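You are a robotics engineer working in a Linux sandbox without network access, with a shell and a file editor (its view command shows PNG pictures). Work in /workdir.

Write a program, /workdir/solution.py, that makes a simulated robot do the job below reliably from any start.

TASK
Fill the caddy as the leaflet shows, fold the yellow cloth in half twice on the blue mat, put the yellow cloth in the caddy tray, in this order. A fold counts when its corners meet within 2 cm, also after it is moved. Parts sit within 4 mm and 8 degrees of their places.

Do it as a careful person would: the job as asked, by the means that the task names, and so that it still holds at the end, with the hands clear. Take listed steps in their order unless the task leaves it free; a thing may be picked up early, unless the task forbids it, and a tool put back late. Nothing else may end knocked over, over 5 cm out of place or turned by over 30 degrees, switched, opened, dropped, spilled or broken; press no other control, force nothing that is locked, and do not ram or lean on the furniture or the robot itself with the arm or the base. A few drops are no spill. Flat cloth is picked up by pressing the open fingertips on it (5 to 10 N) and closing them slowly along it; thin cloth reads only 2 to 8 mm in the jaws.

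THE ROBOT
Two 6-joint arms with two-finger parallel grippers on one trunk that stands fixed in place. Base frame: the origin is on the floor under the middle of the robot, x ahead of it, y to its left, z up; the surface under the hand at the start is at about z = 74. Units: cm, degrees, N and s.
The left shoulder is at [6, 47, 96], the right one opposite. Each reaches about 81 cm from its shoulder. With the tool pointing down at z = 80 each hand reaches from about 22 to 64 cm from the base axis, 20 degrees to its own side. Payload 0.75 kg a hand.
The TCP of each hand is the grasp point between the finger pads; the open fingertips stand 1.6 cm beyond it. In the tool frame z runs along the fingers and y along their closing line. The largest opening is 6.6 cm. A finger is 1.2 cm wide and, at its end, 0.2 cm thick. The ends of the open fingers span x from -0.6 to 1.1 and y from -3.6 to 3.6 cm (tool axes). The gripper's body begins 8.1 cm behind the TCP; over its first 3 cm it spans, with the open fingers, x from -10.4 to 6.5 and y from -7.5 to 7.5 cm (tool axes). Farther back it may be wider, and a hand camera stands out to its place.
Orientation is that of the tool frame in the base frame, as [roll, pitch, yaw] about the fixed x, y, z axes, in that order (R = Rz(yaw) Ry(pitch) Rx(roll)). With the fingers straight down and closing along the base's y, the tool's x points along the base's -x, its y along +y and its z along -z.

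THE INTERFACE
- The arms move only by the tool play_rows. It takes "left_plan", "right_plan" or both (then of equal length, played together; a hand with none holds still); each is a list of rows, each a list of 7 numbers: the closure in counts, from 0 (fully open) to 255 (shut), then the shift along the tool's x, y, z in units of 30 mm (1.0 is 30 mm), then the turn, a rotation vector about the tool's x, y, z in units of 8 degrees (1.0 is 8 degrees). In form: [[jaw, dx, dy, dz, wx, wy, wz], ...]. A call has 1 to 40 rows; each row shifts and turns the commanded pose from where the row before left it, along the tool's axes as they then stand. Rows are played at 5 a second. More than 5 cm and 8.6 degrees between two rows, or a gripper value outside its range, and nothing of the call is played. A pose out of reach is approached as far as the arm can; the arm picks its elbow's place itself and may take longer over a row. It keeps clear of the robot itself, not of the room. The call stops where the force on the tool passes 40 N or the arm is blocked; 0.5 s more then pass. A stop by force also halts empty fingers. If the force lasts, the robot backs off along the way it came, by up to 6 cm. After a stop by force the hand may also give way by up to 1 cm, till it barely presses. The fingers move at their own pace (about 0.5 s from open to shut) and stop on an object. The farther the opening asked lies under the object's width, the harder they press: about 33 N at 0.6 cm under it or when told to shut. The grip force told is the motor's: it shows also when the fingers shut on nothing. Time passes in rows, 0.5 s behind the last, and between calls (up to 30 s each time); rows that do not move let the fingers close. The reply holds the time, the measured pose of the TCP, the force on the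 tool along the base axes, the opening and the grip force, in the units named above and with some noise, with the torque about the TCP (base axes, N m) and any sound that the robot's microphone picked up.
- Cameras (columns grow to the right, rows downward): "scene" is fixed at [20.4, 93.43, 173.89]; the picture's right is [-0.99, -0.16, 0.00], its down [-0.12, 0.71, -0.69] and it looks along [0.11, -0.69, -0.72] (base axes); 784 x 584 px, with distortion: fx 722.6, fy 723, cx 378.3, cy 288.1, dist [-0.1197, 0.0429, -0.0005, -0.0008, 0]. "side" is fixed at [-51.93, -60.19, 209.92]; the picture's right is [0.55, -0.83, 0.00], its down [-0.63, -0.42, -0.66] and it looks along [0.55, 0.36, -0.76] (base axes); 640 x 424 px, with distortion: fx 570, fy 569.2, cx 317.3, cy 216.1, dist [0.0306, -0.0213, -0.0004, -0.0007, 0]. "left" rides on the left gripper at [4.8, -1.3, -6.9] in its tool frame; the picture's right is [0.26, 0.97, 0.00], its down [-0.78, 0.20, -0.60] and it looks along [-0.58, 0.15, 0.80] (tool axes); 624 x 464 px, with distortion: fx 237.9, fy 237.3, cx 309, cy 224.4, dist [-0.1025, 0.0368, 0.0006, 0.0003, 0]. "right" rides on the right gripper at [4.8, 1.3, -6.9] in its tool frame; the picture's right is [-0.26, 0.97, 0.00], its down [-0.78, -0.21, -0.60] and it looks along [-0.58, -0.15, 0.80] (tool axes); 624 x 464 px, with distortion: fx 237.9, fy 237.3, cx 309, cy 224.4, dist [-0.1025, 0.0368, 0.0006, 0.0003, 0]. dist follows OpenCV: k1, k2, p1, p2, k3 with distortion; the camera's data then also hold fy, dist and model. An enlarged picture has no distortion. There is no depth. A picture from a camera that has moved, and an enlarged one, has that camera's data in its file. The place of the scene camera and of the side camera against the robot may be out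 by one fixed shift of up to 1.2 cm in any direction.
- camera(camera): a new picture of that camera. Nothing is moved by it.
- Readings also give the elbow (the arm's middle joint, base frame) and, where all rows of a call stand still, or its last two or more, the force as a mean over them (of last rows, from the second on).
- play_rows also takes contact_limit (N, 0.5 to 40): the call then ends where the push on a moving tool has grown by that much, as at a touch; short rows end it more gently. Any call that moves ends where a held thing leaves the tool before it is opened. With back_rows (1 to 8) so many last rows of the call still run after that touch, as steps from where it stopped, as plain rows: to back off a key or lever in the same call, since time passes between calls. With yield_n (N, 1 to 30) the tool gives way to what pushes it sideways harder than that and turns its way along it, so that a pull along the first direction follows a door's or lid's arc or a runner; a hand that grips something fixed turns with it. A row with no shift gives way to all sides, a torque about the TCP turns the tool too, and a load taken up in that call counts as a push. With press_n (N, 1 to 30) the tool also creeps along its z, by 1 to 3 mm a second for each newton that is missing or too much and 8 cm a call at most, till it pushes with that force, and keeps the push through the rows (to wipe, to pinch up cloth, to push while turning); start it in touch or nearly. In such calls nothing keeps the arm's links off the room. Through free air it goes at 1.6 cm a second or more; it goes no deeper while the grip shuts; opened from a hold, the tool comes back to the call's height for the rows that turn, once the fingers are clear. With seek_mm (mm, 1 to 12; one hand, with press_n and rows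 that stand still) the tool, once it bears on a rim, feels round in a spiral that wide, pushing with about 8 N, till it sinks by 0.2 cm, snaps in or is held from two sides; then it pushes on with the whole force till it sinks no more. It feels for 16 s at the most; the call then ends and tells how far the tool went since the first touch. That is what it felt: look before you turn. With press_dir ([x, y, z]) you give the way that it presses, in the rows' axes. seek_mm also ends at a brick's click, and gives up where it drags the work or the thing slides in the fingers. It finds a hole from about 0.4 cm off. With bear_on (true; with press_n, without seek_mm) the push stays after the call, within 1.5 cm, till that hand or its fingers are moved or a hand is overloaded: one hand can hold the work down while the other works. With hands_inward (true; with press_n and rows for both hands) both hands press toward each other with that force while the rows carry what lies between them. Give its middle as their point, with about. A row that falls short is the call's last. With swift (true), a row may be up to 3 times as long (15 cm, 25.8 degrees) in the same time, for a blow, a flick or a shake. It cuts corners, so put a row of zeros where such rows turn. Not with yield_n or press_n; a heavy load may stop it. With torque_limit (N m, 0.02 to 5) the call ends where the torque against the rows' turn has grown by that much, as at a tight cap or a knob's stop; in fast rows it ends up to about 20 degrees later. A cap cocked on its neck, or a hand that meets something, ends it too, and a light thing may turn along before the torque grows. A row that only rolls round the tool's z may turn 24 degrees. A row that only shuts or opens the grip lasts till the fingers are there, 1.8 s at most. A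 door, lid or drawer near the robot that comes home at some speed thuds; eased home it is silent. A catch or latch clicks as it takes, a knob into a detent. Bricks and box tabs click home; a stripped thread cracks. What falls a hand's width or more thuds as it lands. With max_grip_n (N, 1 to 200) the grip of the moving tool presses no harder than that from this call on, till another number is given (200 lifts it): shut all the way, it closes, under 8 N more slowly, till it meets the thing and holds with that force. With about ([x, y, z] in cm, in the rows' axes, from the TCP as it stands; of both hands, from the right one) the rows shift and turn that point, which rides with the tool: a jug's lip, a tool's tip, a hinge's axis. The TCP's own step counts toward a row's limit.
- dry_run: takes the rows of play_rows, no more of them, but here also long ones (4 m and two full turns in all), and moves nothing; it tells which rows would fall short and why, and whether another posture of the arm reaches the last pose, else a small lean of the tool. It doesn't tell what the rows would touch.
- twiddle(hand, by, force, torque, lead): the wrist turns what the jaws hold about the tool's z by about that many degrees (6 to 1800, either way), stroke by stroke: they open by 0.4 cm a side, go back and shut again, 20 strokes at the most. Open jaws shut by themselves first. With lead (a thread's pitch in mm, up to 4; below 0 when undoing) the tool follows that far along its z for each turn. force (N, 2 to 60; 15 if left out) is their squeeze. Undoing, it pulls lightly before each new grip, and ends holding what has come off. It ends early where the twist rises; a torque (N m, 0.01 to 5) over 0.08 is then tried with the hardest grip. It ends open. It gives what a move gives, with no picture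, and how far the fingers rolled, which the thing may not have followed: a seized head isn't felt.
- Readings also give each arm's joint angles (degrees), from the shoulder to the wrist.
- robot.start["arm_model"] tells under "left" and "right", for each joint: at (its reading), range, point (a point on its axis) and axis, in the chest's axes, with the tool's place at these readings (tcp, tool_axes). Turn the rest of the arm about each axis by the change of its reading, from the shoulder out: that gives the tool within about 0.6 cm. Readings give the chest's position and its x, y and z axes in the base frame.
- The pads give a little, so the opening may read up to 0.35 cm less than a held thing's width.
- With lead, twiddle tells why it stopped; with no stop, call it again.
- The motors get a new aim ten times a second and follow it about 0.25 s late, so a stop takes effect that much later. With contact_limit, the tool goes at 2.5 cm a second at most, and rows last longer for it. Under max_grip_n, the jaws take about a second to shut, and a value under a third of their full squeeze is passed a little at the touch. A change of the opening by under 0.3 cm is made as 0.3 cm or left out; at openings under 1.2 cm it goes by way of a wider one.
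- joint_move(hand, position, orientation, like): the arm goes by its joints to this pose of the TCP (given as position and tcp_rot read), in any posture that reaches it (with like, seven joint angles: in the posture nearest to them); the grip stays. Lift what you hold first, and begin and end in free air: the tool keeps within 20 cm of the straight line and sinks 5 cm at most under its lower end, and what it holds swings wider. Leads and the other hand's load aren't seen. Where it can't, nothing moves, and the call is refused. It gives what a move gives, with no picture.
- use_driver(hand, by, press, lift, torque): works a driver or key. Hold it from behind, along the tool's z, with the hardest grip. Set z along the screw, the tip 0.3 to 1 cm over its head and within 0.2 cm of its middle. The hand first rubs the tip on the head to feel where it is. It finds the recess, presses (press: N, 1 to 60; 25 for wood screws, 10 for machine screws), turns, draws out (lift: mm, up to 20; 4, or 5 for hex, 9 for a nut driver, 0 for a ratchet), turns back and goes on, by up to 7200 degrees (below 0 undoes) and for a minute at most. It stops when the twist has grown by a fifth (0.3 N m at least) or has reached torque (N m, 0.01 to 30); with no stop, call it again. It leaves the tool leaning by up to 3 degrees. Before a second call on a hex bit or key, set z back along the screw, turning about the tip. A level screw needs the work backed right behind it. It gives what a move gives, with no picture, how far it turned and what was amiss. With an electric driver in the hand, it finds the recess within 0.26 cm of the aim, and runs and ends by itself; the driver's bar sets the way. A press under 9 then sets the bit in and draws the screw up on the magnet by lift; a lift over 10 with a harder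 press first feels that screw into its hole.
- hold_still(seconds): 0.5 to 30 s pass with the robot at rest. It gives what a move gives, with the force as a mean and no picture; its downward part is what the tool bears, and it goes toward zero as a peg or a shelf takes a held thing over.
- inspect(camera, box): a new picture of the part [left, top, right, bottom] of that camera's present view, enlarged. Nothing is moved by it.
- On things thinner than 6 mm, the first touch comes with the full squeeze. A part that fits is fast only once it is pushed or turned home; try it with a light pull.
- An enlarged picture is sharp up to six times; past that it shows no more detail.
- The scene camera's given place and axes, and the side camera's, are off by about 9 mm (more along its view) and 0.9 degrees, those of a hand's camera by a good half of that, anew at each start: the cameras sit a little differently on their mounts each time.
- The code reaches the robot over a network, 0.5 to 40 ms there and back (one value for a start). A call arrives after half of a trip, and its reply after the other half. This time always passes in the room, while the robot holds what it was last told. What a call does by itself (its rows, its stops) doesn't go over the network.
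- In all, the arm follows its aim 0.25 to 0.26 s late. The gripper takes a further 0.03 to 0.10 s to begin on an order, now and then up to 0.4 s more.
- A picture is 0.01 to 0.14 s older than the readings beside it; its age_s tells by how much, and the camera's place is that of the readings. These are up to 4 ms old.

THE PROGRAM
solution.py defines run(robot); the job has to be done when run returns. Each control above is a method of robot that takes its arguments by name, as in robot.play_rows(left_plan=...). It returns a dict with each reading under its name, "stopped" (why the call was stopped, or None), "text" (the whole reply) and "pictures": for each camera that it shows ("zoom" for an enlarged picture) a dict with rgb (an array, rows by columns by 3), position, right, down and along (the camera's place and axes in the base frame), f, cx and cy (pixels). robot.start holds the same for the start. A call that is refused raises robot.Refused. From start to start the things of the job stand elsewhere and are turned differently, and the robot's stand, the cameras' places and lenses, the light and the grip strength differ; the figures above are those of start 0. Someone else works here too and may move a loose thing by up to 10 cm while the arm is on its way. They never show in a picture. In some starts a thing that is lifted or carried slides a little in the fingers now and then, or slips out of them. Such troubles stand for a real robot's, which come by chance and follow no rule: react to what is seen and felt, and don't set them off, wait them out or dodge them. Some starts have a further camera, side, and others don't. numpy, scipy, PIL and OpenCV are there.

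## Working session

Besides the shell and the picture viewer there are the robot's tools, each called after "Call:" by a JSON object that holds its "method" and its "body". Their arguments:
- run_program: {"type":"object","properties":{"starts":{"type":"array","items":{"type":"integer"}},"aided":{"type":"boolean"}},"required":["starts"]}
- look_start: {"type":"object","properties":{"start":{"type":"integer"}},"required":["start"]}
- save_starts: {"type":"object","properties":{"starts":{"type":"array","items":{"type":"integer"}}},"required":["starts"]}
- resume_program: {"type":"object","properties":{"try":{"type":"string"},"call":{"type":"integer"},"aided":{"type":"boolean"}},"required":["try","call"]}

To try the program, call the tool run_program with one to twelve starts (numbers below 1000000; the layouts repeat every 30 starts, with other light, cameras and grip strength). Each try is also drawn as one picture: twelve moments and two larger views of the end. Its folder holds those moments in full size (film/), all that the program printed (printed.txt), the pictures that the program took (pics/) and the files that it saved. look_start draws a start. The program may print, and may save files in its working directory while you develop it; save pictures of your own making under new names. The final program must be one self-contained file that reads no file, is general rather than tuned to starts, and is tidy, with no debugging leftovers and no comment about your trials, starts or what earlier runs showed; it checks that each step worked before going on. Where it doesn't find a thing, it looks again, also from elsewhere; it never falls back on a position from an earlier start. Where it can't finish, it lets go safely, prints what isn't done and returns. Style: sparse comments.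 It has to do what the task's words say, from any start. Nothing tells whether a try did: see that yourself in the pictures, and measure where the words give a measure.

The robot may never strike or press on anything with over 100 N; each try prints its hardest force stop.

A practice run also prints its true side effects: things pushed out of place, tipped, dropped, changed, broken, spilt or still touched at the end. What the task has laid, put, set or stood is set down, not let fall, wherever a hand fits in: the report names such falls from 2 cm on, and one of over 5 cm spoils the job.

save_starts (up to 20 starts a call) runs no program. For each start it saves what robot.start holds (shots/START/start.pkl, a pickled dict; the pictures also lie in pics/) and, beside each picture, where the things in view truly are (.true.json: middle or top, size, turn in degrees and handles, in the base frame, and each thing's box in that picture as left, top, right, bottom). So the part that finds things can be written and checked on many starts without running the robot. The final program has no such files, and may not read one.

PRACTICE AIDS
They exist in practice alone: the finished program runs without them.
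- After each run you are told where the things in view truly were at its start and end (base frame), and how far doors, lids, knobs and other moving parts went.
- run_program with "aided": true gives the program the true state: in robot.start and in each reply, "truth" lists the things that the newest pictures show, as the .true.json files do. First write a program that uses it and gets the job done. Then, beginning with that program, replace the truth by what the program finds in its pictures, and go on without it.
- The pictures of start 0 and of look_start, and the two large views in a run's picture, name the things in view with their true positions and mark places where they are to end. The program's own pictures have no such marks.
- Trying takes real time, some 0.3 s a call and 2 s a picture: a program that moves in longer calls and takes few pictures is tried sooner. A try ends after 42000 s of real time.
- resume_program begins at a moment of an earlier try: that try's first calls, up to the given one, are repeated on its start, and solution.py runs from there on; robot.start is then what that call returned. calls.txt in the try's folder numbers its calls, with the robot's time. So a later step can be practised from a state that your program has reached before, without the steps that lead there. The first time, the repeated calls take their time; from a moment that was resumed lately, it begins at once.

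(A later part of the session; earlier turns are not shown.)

```bash
cd /workdir && wc -l src/*.py && cat src/p7_fold.py
```

```text
   327 src/p1_core.py
   114 src/p2_view.py
   271 src/p3_survey.py
   119 src/p4_items.py
    78 src/p4b_table.py
   255 src/p5_caddy.py
   269 src/p6_cloth.py
   580 src/p7_fold.py
  2013 total


# ---------------------------------------------------------------- folding

# The strip's way down (short of its place, height). Its edges drag before the rest lands, which keeps them together.
LANDING = np.array([(-23, 14.5), (-21, 12.6), (-18, 11.2), (-12, 10.4), (-6, 4.5), (-2.5, 2), (0, 1.5)])


def round_edge(stops):
    """Stops (distance, elevation) from the front edge of the robot's own stand, as x from it and z over the mat."""
    return [(0, STAND_TOP - MAT_TOP) + distance * heading(180 - elevation) for distance, elevation in stops]


def bending(hang):
    """Distances and elevations from an edge that bend a cloth over it this far below the grip."""
    free = np.hypot(hang + 3, 9), 90 + bearing(np.array([hang + 3, 9]))
    return [free, *[(hang, elevation) for elevation in (90, 65, 40, 20, 40, 65, 90)], free]


class Folding:
    """The bench is where both hands can spread the cloth: x runs away from its near right corner, y to the left."""

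    def __init__(self, table):
        self.table, self.left, self.right = table, table.left, table.right
        left, right = self.left, self.right
        self.bench = self.choose_place(
            (CLOTH, CLOTH), [(right, (0, 0), 67), (right, (15, -12), 63), (right, (21, 0), 77),
                             (left, (25, 16), 70), (left, (9, 15), 58)], [(-11, 0), (-10, CLOTH)])
        self.yaw = self.bench[2]
        self.ahead, self.across = heading(self.yaw), heading(self.yaw + 90)
        most = int(bearing(left.outward(self.at(2, 12)))) + 40
        self.quarter = self.choose_place((CLOTH / 2, CLOTH / 2), [(right, (13, 2), 72)], [(-10.5, 0)], (most - 15, most))
        self.splays = {left: -60, right: np.interp(norm(self.quarter[:2] - right.shoulder[:2]), (52, 68), (38, 60))}
        self.tried = []

    def choose_place(self, size, reaches, overhangs, yaws=(-15, 22)):
        """Where a cloth of this size had best have its near right corner.

        Reaches are points that an arm must get to, each with its greatest distance from the shoulder.
        Overhangs are points that must stay in front of the robot's stand.
        """
        mat, caddy, options = self.table.mat, self.table.caddy, []
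        spots = grid(mat[:2] - np.divide(size, 2), 22, 1.0).reshape(-1, 1, 2)
        for yaw in range(*yaws, 3):
            def at(points):
                return spots + placed(np.array([0, 0, yaw]), points)

            rim = at(np.linspace(CORNERS, np.roll(CORNERS, 1, 0), 4, endpoint=False).reshape(-1, 2) * size / CLOTH)
            off_mat = outside(mat, MAT_SIZE, rim)
            beyond = np.hstack([norm(at([point]) - arm.shoulder[:2]) - most for arm, point, most in reaches])
            lacking = np.hstack([beyond, 24 - norm(rim - self.left.shoulder[:2]), STAND_FRONT - at(overhangs)[..., 0],
                                 2 - outside(caddy, CADDY_SIZE, rim), 4 - outside(caddy, CADDY_SIZE, spots),
                                 -MAT_SIZE[1] / 2 - local(mat, rim)[..., 1]])
            cost = (20 * np.maximum(lacking, 0).sum(-1) + 0.4 * np.maximum(off_mat + 2, 0).sum(-1)
                    + 0.12 * (np.maximum(beyond + 8, 0) ** 2).sum(-1))
            options.append((cost.min(), *spots[cost.argmin(), 0], yaw))
        return np.array(min(options)[1:])

    def at(self, x, y, z=0):
        return placed(self.bench, [x, y, MAT_TOP + z])

    def clear(self, arm, tool, room=2, hand=hand_points(2.5)):
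        """The pose, raised until the hand is clear of what stands on the table."""
        options = (shifted(tool, z=z) for z in range(16))
        return next((t for t in options if self.table.room(arm, t, hand) > room), tool)

    def stand_by(self):
        arm, rest = self.right, pose((32, -28), 97, 40)
        if norm(arm.pose[:3] - rest[:3]) > 4:
            arm.move(raised(arm.pose, CLEAR - 4), raised(shifted(arm.pose, -6 * arm.outward(arm.pose)), CLEAR))
            arm.swing(rest)

    def peer(self, arm, point, distance, turn=0):
        """Look at the point from as nearly straight above as the arm can."""
        ahead = arm.outward(point)
        point = point[:2] - 0.1 * distance * heading(bearing(ahead) + turn)
        stances = [facing(at_height(point, TABLE), distance, bearing(ahead) + turn, tilt * ahead)
                   for tilt in range(-10, 61, 5)]
        stance = next((s for s in stances if arm.reaches(s, 58)), within_reach(arm, stances[4]))
        arm.opening = arm.OPEN
        sweep({arm: [raised(arm.pose, min(stance[2], CLEAR)), self.clear(arm, stance)]}, 4)
        return look(arm)

    def find_cloth(self, near, distance=44):
        self.stand_by()
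        views, patch = [], None
        for turn, elsewhere in ((0, (14, 14)), (50, (14, -10)), (-50, (14, 38)), (0, None)):
            views.append(self.peer(self.left, near, distance, turn))
            try:
                patch = Patch(views, near)
            except Trouble:
                near = elsewhere and self.at(*elsewhere)
                continue
            if patch.bare.mean() > 0.97:
                break
            near = (patch.middle + patch.rim[~patch.bare].mean(0)) / 2
        if patch is None:
            raise Trouble("the cloth was not found")
        return patch

    def pinches(self, arm, point, ridges, count=1):
        """The best poses with both fingertips on the point, closing about square to a ridge, with their cost."""
        options = [((turn / 10) ** 2 + (tilt / 40) ** 2 + (heading(ridge) @ arm.outward(point) < -0.3), ridge + turn, tilt)
                   for ridge in ridges for turn in range(-40, 41, 8) for tilt in range(-44, 49, 4)]
        for room in (1, -0.3) if abs(outside(self.table.caddy, CADDY_SIZE, point)) > 2.2 else ():
            found = []
            for cost, yaw, tilt in sorted(options):
                tool = tilted(at_height(point, MAT_TOP), yaw, tilt)
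                if (len(found) < count and arm.stretch(tool) < 60 and arm.reaches(tool, 57.5 + abs(tilt) / 18)
                        and min(self.table.room(arm, shifted(tool, z=z), hand_points(5)) for z in (0, 6)) > room):
                    found.append((cost, tool))
            if found:
                return found
        raise Trouble(f"the {arm.name} hand does not reach the cloth")

    def pinch_pair(self, aims):
        """For each arm's point and ridge, a pose that leaves room for the other hand."""
        right, left = self.right, self.left
        rights, lefts = (self.pinches(arm, *aims[arm], 60) for arm in (right, left))
        trees = [KDTree(hand_cloud(right, tool)) for _, tool in rights]
        clouds = [np.concatenate([hand_cloud(left, shifted(tool, z=z)) for z in (0, 4, 8)]) for _, tool in lefts]
        for _, i, j in sorted((a[0] + b[0], i, j) for i, a in enumerate(rights) for j, b in enumerate(lefts)):
            if trees[i].query(clouds[j], distance_upper_bound=2.5)[0].min() > 2.5:
                return {right: rights[i][1], left: lefts[j][1]}
        raise Trouble("there is no room for both hands")

    def reaching(self, arm, point, spin, tilt):
        """The pose with the fingertips on the point and about this tilt, or None."""
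        tools = (tilted(at_height(point, MAT_TOP), spin, t) for t in sorted(range(5, 49, 2), key=lambda t: abs(t - tilt)))
        return next((t for t in tools if arm.reaches(t, 59.5) and self.table.room(arm, t, hand_points(4.5)) > 0.3), None)

    def approach(self, tools):
        """Bring the hands over these poses, the left one first."""
        left, right = self.left, self.right
        if left in tools:
            sweep({left: [raised(left.pose, TABLE + 8), shifted(tools[left], z=7)]}, 4, wait=0)
        else:
            park(left)
        if right in tools:
            right.swing(shifted(tools[right], -8 * right.outward(tools[right]), 13))
            sweep({right: [shifted(tools[right], z=7)]}, wait=0)

    def carry(self, span, *stops, step=4.5, leans=(15, 15), over=None):
        """Move both hands, this far apart, through stops (x, z) over the bench or another place."""
        left, right = self.left, self.right
        over = np.r_[self.at(0, min((CLOTH - span) / 2, 3))[:2], self.yaw] if over is None else over
        paths = {right: [], left: []}
        for (x, z), place in zip(stops, np.broadcast_to(over, (len(stops), 3))):
            across = heading(place[2] + 90)
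            tool = self.clear(right, dangling(right, placed(place, [x, 0, MAT_TOP + z]), place[2] + 90, leans[0] * across), 1)
            paths[right].append(tool)
            paths[left].append(dangling(left, backed(shifted(tool, span * across), -TIP)[:3], place[2] - 90, -leans[1] * across))
        sweep(paths, step)

    def over_stand(self, span, *stops, **options):
        self.carry(span, *round_edge(stops), over=np.array([STAND_FRONT, -span / 2, 0]), **options)

    def straighten(self, span, hang, **options):
        """A hanging edge keeps the curl of lying and would tuck under. Bending it over an edge takes that out."""
        self.over_stand(span, *bending(hang), **options)

    def put_down(self):
        """Lay whatever the hands hold on the mat and draw them back."""
        holders = [arm for arm in (self.right, self.left) if arm.opening == 0]
        if self.right not in holders:
            self.stand_by()
        elif self.left not in holders:
            park(self.left)
        span = min(norm(fingertips(self.left) - fingertips(self.right)) - 1, 24) if len(holders) == 2 else 12
        if holders:
            high = max(fingertips(arm)[2] for arm in holders) - MAT_TOP
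            stops = (18, max(high, 16)), (28, max(high - 8, 16)), (24, min(high, 25)), (12, 11), (1, 3)
            try:
                sweep({arm: [self.clear(arm, dangling(arm, self.at(x, 3 + span * (arm is self.left), z),
                                                      self.yaw - 60 * arm.side)) for x, z in stops]
                       for arm in holders}, 4.5)
            finally:
                release(*holders)
            self.stand_by()

    def take_rim(self, patch):
        """The left hand pinches the cloth where it sticks out farthest."""
        left, rim = self.left, patch.rim[::3]
        cost = (sum(norm(rim - spot) < 4 for spot in self.tried[-2:]) + ~patch.bare[::3] - norm(rim - patch.middle) / 50
                + 3 * (outside(self.table.caddy, CADDY_SIZE, rim) < 6) + 3 * (norm(rim - left.shoulder[:2]) > 66)
                + 3 * (rim[:, 0] < STAND_FRONT + 10) + 2 * (outside(self.table.mat, MAT_SIZE, rim) > 3))
        spot = rim[cost.argmin()]
        self.tried.append(spot)
        inward = patch.inward(spot)
        tool = self.pinches(left, spot + 3.5 * inward, bearing(inward) + np.arange(0, 360, 90))[0][1]
        sweep({left: [shifted(tool, z=12)]}, 4, wait=0)
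        pinch({left: tool}, (3.5, 4.5, 6))

    def find_tip(self, holder, taker, near, way, back, heights):
        views = []
        for turn, z in zip((18, -18, 0), heights):
            around = way - turn * taker.side
            aim = around + 8 * taker.side
            tool = pose(near[:2] - back * heading(around), z + 0.17 * back, aim, 80 * heading(aim))
            taker.swing(self.clear(taker, tool))
            views.append(look(taker))
        return lowest_corner(views, fingertips(holder))

    def take_tip(self, holder, taker):
        """One hand lets the cloth hang and the other takes its lowest corner. Gives the length between them."""
        def aloft(arm, y):
            point = np.array([38.0, y * arm.side, 126.0])
            return dangling(arm, point, bearing(arm.outward(point)))

        if taker.opening == 0:
            sweep({holder: [aloft(holder, 7)], taker: [aloft(taker, 7)]}, 4, wait=0)
            taker.jaws(taker.OPEN)
            sweep({taker: [aloft(taker, 24)]}, 4, wait=0)
        else:
            sweep({holder: [dangling(holder, fingertips(holder) + [0, 0, 28], holder.pose[5]), aloft(holder, 7)]},
                  4, wait=0)
        top = backed(aloft(holder, 7), -TIP)[:3]
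        way = bearing(taker.outward(top)) - 42 * taker.side
        taker.opening = taker.OPEN
        tip = self.find_tip(holder, taker, top, way, 21, (95, 92, 89))
        mark('length', None, length=norm(tip - top))  # dev
        turn = wrap(way + 180 - bearing(tip - top))
        turn -= np.clip(turn, -40, 40)
        goal = top + [0, 0, 95 - tip[2]]
        if goal[2] < 110:
            raise Trouble("the cloth hangs in a bundle")
        sweep({holder: [dangling(holder, goal, holder.pose[5] + turn)]}, wait=2)
        grasp = self.find_tip(holder, taker, goal + rot([0, 0, turn]) @ (tip - top), way, 13, (94.5, 93, 91))
        mark('tip', None, tip=grasp)  # dev
        if not 88 < grasp[2] < goal[2] - 13 or not taker.reaches(level(grasp, way), 60):
            raise Trouble("the hanging corner is out of reach")
        sweep({taker: [level(grasp, way, 7), level(grasp, way, -0.5)]}, 2)
        taker.settle(level(grasp, way, -0.5), 0.4, 2, height=0.3)
        taker.jaws(0, rows=4)
        mark('caught', taker, gap=10 * taker.gap)  # dev
        return norm(fingertips(holder) - grasp)

    def take_diagonal(self):
        """Pass the cloth from hand to hand until they hold opposite corners."""
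        holder, taker = self.left, self.right
        for count in range(5):
            length = self.take_tip(holder, taker)
            if count and length > 1.12 * CLOTH:
                return length
            holder, taker = taker, holder
        raise Trouble("the cloth does not hang open")

    def lay_triangle(self, span):
        """Draw the two free corners open over an edge, and lay them down one on the other."""
        self.over_stand(span - 6, (30, 120))
        self.over_stand(span, (19, 115), (17, 60), (28, 12))
        mark('combed')  # dev
        self.over_stand(span, (33, 60), (31, 100))
        self.carry(span, (27, 26), (20, 20), (4, 5), (1, 3), over=np.r_[self.at(0, 2)[:2], self.yaw])
        release(self.left)

    def open_triangle(self):
        """The left hand takes only the upper of the two corners and turns it up like a page."""
        left, anchor = self.left, fingertips(self.right)
        patch = Patch([self.peer(left, self.at(15, 19), 36)], self.at(14, 14))
        apex = patch.rim[patch.rim @ self.ahead > (patch.rim @ self.ahead).max() - 4]
        spot = apex.mean(0) - P['apex'] * self.ahead
        mark('trail', left, spot=spot, wide=np.ptp(apex @ self.across), far=norm(spot - anchor[:2]))  # dev
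        if np.ptp(apex @ self.across) > 16 or norm(spot - anchor[:2]) < CLOTH - 11:
            raise Trouble("no corner trails behind")
        tool = self.pinches(left, spot, [self.yaw + P['ridge']])[0][1]
        sweep({left: [shifted(tool, z=12)]}, 4, wait=0)
        pinch({left: tool}, (2.8, 3.1, 3.4, 3.8, 4.2))
< truncated lines 279-337 >
... (50, 98)), np.percentile(off, 98)], place=place, area=patch.area / 8.7)  # dev
            worst = np.argmax(lacks * (lacks < before - 0.3))
            if not P['lack'] < lacks[worst] < before[worst] - 0.3 or np.median(front) > 0.5:
                return patch, max(*lacks[[0, 3]], np.percentile(front, 98)), max(*lacks, np.percentile(off, 98))
            before[worst], near = lacks[worst], placed(place, [12, 14])
            self.smooth(corners[worst], tips[worst], unit(corners[worst] - corners.mean(0)))

    def pass_crease(self, place, outline):
        """The left hand pinches the middle line's right end and passes it on. Gives the cloth's new place."""
        left, right = self.left, self.right
        way, across = place[2] + 90, heading(place[2] + 90)
        spot = placed(place, [CREASE, 5.5])
        options = ((shift, tilted(at_height(spot - (2.6 + shift) * across, MAT_TOP + 3.7), way, tilt))
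                   for shift in range(12) for tilt in range(40, 61, 5))
        shift, grip = next(((s, t) for s, t in options if right.reaches(t, 59)), (None, None))
        tools = {left: self.reaching(left, spot, way - 180, 6)}
        if grip is None or tools[left] is None:
            raise Trouble("the hands do not reach the cloth")
        self.approach(tools)
        pinch(tools, [4.5])
        offer = tilted(at_height(spot - shift * across, MAT_TOP + 5), way - 180, 35)
        sweep({left: [shifted(tools[left], z=5), offer]}, 1.5)
        grip[:3] += left.pose[:3] - offer[:3]
        right.opening = 5
        right.swing(shifted(grip, -9 * across, 10))
        sweep({right: [shifted(grip, -3 * across, 4), grip]}, 1.5)
        right.settle(grip, 0.25, 3, height=0.3)
        right.jaws(0, rows=4)
        mark('passed', right, gap=[10 * right.gap, 10 * left.gap], shift=shift, tilt=norm(grip[3:5]))  # dev
        check_hold(right)
        left.jaws(2.5)
        sweep({left: [backed(left.pose, 8)], right: [self.clear(right, shifted(grip, z=-2), 0.8)]}, 2)
        near = placed(place, [CREASE - 2, CLOTH - 8 - shift])
        patch = Patch([self.peer(left, near, 34)], near)
        moved = np.mean([patch.farthest(heading(way + turn)) for turn in (-45, 45)] - outline.tips[2:], 0)
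        mark('edge', None, moved=moved)  # dev
        return place + [*moved, 0]

    def first_fold(self, patch):
        """Lift the cloth by both ends of its middle line, so that its halves hang together, and lay them on the mat."""
        arms = right, left = self.right, self.left
        outline = patch.outline(self.yaw)
        place = patch.square(outline)
        tools = {right: self.reaching(right, placed(place, [P['crease'], 2.7]), place[2] + 90, 45)}
        if tools[right] is None:
            tools, place = {}, self.pass_crease(place, outline)
        tools[left] = self.reaching(left, placed(place, [P['crease'], CLOTH - 3]), place[2] - 90, 9)
        if tools[left] is None:
            raise Trouble("the left hand does not reach the cloth")
        self.approach(tools)
        pinch(tools, [4.5])
        sweep({arm: [shifted(arm.pose, z=MAT_TOP + 15 - fingertips(arm)[2])] for arm in arms}, 2)
        span, leans = CLOTH - 5.9, [norm(arm.pose[3:5]) for arm in arms]
        mark('hung1', None, span=norm(fingertips(left) - fingertips(right)), leans=leans)  # dev
        self.straighten(span, 7.5, leans=leans)
        self.carry(span, *(LANDING + [15, 0]), step=3, leans=leans)
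        check_hold(left, right)
        mark('lay1', None)  # dev
        return span, leans

    def overhang(self, span, leans):
        """Lay the strip on the robot's stand, with its right end sticking out. Gives its outline."""
        left, right, out = self.left, self.right, P['over'] - 2.7
        sweep({arm: [reachable(arm, shifted(arm.pose, z=z)) for z in (6, 16)] for arm in (right, left)}, 2)
        self.straighten(span, 7.5, leans=leans)
        turns = np.array([(9, -12, 0, 15), (7, -13, 30, 15), (3, -14, 60, 15)] + [(out, 8 + y, 90, z) for y, z in LANDING])
        self.carry(span, *[(0, STAND_TOP - MAT_TOP + z) for z in turns[:, 3]], step=3, leans=leans,
                   over=turns[:, :3] + [STAND_FRONT, 0, 0])
        check_hold(left, right)
        release(left, right)
        self.stand_by()
        near = np.array([STAND_FRONT - 9, 4])
        outline = Patch([self.peer(left, near - [0, 3], 50)], near, STAND_TOP + 0.4, ["dark"]).outline(0)
        mark('strip', None, sides=outline.sides, lack=norm(outline.tips - outline.corners), corners=outline.corners[1:3].ravel())  # dev
        return outline

    def take_end(self, outline):
        """Take both corners that stick out over the stand by their faces. Gives the distance between the hands."""
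        paths = {}
        for arm, corner in zip((self.right, self.left), outline.corners[1:3]):
            arm.opening, paths[arm] = arm.OPEN, []
            for x, z, low in ((6, 6, 0.5), (5, -4, 1), (0.7, -4, 1), (1.1, -2, 1), (1.6, -0.3, 0.8), (1.6, 0.6, 0), (P['edge'], 0.6, 0)):
                tool = flat_hold([STAND_FRONT + x, corner[1] - P['grip'] * arm.side, STAND_TOP + z], 0, 180 + 18 * low,
                                 (1 - low) * self.splays[arm] - low * 35 * arm.side, arm.OPEN)
                paths[arm].append(self.clear(arm, tool, 0.4, HAND_BODY))
            arm.swing(paths[arm][0])
        sweep({arm: path[1:3] for arm, path in paths.items()}, 2)
        mark('under', self.left)  # dev
        sweep({arm: path[3:] for arm, path in paths.items()}, 0.8)
        mark('before', self.left)  # dev
        for arm in paths:
            arm.settle(paths[arm][-1], 0.25, 2, height=0.4)
            clamp(arm)
        mark('shut', self.left, gap=[10 * arm.gap for arm in paths])  # dev
        check_hold(*paths)
        return norm(fingertips(self.left) - fingertips(self.right))

    def carry_end(self, place, width, stops, step=2.5):
        """Move the strip's end through stops (x, z, pitch) along its open edge."""
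        paths = {self.right: [], self.left: []}
        for x, z, pitch in stops:
            point = placed(place, [x, P['aside'], MAT_TOP + z])
            for arm, path in paths.items():
                path.append(self.clear(arm, reachable(arm, flat_hold(point, place[2], max(pitch, 32 * (arm is self.right)), self.splays[arm])), 0.5))
                point = backed(shifted(path[-1], (width + 0.3) * heading(place[2] + 90)), -TIP)[:3]
        sweep(paths, step)
        check_hold(*paths)

    def second_fold(self, width):
        """Hang the strip by its end, lay half of it on the mat and bring the held corners down on the free ones."""
        left, right, hang = self.left, self.right, CLOTH - 1.9
        edge = np.array([STAND_FRONT, fingertips(right)[1] - P['aside'], 0])
        self.carry_end(edge, width, [(0, 12, 170), (0, 19, 145), (8, 21, 135), (14, 24, 125), (14, 33, 100)], 3)
        mark('up', left)  # dev
        place = self.quarter
        back = -min(6, place[0] - STAND_FRONT - 5)
        self.carry_end(place, width, [(back, hang + 3, 90)], 4)
        mark('hung2', None)  # dev
        self.carry_end(place, width, [(back + 1, hang, 90), (back + 5, hang - P['excess'], 95), (6, hang - P['excess'] - 0.5, 100),
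                                      (11, hang - 8, 105), (14.5, 14, 100), (12.5, 12 + P['arc'], 75), (10, 10 + P['arc'], 58)], 2)
        corner = Patch([look(right)], place).corner(heading(place[2] - 135), place[:2], 8)
        turn = wrap(bearing(corner.inward) - 45 - place[2])
        mark('laid', None, corner=corner.point, off=local(place, corner.point), blunt=corner.blunt, turn=turn)  # dev
        if corner.blunt > P['blunt']:
            raise Trouble("the strip's free end does not lie flat")
        target = np.r_[corner.point, place[2] + 0.7 * np.clip(turn, -20, 20)]
        self.carry_end(target, width, [(8, 8.2 + P['arc'], 45), (5, 5.4 + P['arc'], 30)], 2)
        mark('over', left)  # dev
        self.carry_end(target, width, [(P['short'], 3 + P['arc'], 10), (P['short'], 1.5, 0)], 2)
        mark('down', left)  # dev
        unclamp(left, right)
        self.stand_by()
        return self.find_square(np.r_[placed(target, [7, 7]), target[2]])

    def find_square(self, near):
        outline = Patch([self.peer(self.left, near, 26)], near, MAT_TOP + 0.5).outline(near[2])
        mark('square', None, sides=outline.sides, lack=norm(outline.tips - outline.corners), yaw=outline.yaw)  # dev
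        if np.abs(outline.sides - CLOTH / 2).max() > P['square']:
            raise Trouble("the second fold is not even")
        return np.r_[outline.corners.mean(0), outline.yaw]

    def slide(self, arm, square, goal):
        """The open fingertips push the folded cloth to another place."""
        way, turn = goal[:2] - square[:2], wrap(goal[2] - square[2])
        far = max(square[:2], goal[:2], key=lambda point: norm(point - arm.shoulder[:2]))
        tools = {arm: shifted(self.pinches(arm, far, [bearing(arm.outward(far)) - turn / 2])[0][1], square[:2] - far)}
        self.approach(tools)
        touch(tools, arm.OPEN, 3)
        press({arm: gliding(arm, way, turn)}, 3)
        arm.move(shifted(arm.pose, z=5))

    def arch(self, square, spare=0.1):
        """The left hand's pose for arching the cloth's right edge, and the right hand's way in under it."""
        mouth, way = placed(square, [P['mouth'] - CLOTH / 4, -CLOTH / 4]), square[2] + P['skew']
        tool = self.reaching(self.left, mouth + P['inside'] * heading(way), way - 180, 32)
        for pitch, turn in product((0, 6, 12), (10, 22)) if tool is not None and norm(tool[3:5]) > 26 else ():
            path = [flat_hold(at_height(mouth + depth * heading(way), MAT_TOP + z), way - turn, pitch, 0, 3, 1)
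                    for depth, z in ((-6, 8), (-1.2, 0.5), (P['depth'] - pitch / 18, 0.4))]
            if all(self.right.reaches(t, 59.5 - 2 * spare) and self.table.room(self.right, t, hand_points(3)) > spare for t in path):
                return tool, path
        raise Trouble("the hands do not reach the folded cloth")

    def launch(self, square):
        """The nearest place from where the folded cloth can be drawn into the tray, open corner first."""
        table = self.table
        spots = placed(table.mat, grid((0, 0), 12, 1.5).reshape(-1, 2))
        ahead, aside = (local(table.caddy, spots) - [0, TRAY_ROW]).T
        places = np.c_[spots, table.caddy[2] + 125 - 45 * aside / ahead]
        for place in places[np.argsort(norm(spots - square[:2]) + 0.04 * aside ** 2)]:
            with suppress(Trouble):
                self.arch(place, 0.8)
                return place
        return square

    def take_square(self, square):
        """The left hand pushes an edge up into an arch, and the right one clamps all layers near their corners."""
        left, right = self.left, self.right
        tool, path = self.arch(square)
        self.approach({left: tool})
        touch({left: tool}, P['wide'], 6)
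        press({left: rocking(left, slope(left)) + stroke(left, (0, 0), P['arch'], 5)}, 6)
        right.opening = 3
        right.swing(path[0])
        sweep({right: path[1:2]}, 2)
        right.settle(path[1], 0.25, 2, height=0.2)
        mark('arched', right)  # dev
        sweep({right: path[2:]}, 0.8)
        mark('entered', right)  # dev
        press({left: stroke(left, (0, 0), P['relax'], 3)}, 3)
        sweep({left: [shifted(left.pose, z=2), shifted(left.pose, -8 * left.outward(tool), 12)]})
        clamp(right)
        mark('clamped', right, gap=10 * right.gap)  # dev

    def store(self, square):
        """Draw the folded cloth low over the wall, so that it trails into the tray."""
        right, caddy = self.right, self.table.caddy
        tray, goal = placed(caddy, [0, TRAY_ROW]), self.launch(square)
        self.slide(self.left, square, goal)
        square = self.find_square(goal)
        self.take_square(square)
        lead = fingertips(right)
        route = np.array([at_height(lead, TABLE + 3), *placed(caddy, np.add([0, TRAY_ROW, TABLE], [
            (-16, 1, P['lift']), (-8, 1, P['lift'] - 1), (1, 0.5, 3), (6.2, -1.5, 1.5)]))])
        tail, stops = lead[:2] + 12 * unit(square[:2] - lead[:2]), []
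        askew = square[2] + P['skew'] - 10 - bearing(tail - lead[:2])
        for point in np.concatenate([np.linspace(a, b, 4)[1:] for a, b in zip(route, route[1:])]):
            tail = point[:2] + 12 * unit(tail - point[:2])
            way = caddy[2] + 180 + min(wrap(bearing(tail - point[:2]) + askew - caddy[2] - 180), -5)
            tools = [flat_hold(point, way - turn, 4 - 3 * (point[2] - TABLE), 0, camera=1) for turn in range(0, 60, 3)]
            stops.append(self.clear(right, next(filter(right.reaches, tools), tools[-1]), 0.5))
        sweep({right: stops}, 1.5)
        mark('drawn', right, gap=10 * right.gap)  # dev
        check_hold(right)
        unclamp(right)
        patch = Patch([self.peer(right, tray, 26)], tray, FLOOR + 0.7)
        over = outside(np.r_[tray, caddy[2]], TRAY_SIZE, patch.rim).max()
        mark('stored', None, over=over, area=patch.area)  # dev
        if over > 0.5 or not 0.2 < patch.area / CLOTH ** 2 < 0.28:
            raise Trouble("the cloth does not lie folded in the tray")
        self.stand_by()

    def take_back(self):
        """Lift the cloth out of the tray and lay it on the mat."""
        right, tray = self.right, placed(self.table.caddy, [0, TRAY_ROW])
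        park(self.left)
        patch = Patch([self.peer(right, tray, 26)], tray, FLOOR + 0.7)
        spot = placed(self.table.caddy, np.clip(local(self.table.caddy, patch.middle) - 4, (-6, -8), (6, 0)))
        tool = shifted(self.pinches(right, spot, [bearing(right.outward(spot))])[0][1], z=0.7)
        sweep({right: [shifted(tool, z=10)]}, 4, wait=0)
        pinch({right: tool}, (3.4, 4.5, 6))
        sweep({right: [dangling(right, at_height(placed(self.table.caddy, [u, -7]), TABLE + z), tool[5])
                       for u, z in ((-7, 12), (-14, 22))]})

    def lay_flat(self):
        """Open the cloth and turn it over until each of its halves has lain flat on the near side."""
        self.take_rim(self.find_cloth(self.at(13, 14)[:2]))
        self.lay_triangle(self.take_diagonal() - 1)
        self.open_triangle()
        self.spread(CLOTH - 3.3)
        before = np.inf
        for count in range(6):
            patch, near, whole = self.smooth_corners()
            mark('smoothed', None, near=near, whole=whole, area=patch.area / 8.7)  # dev
            if min(max(near, before), whole) < P['flat'] + 0.1 * count:
                return patch
            outline, before = patch.outline(self.yaw), near
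            if patch.area < 0.55 * CLOTH ** 2 or norm(outline.tips[0] - outline.tips[3]) < 18:
                break
            self.turn_over(outline)
        raise Trouble("the cloth does not lie flat")

    def fold_and_store(self):
        strip = self.overhang(*self.first_fold(self.lay_flat()))
        self.store(self.second_fold(self.take_end(strip)))
```

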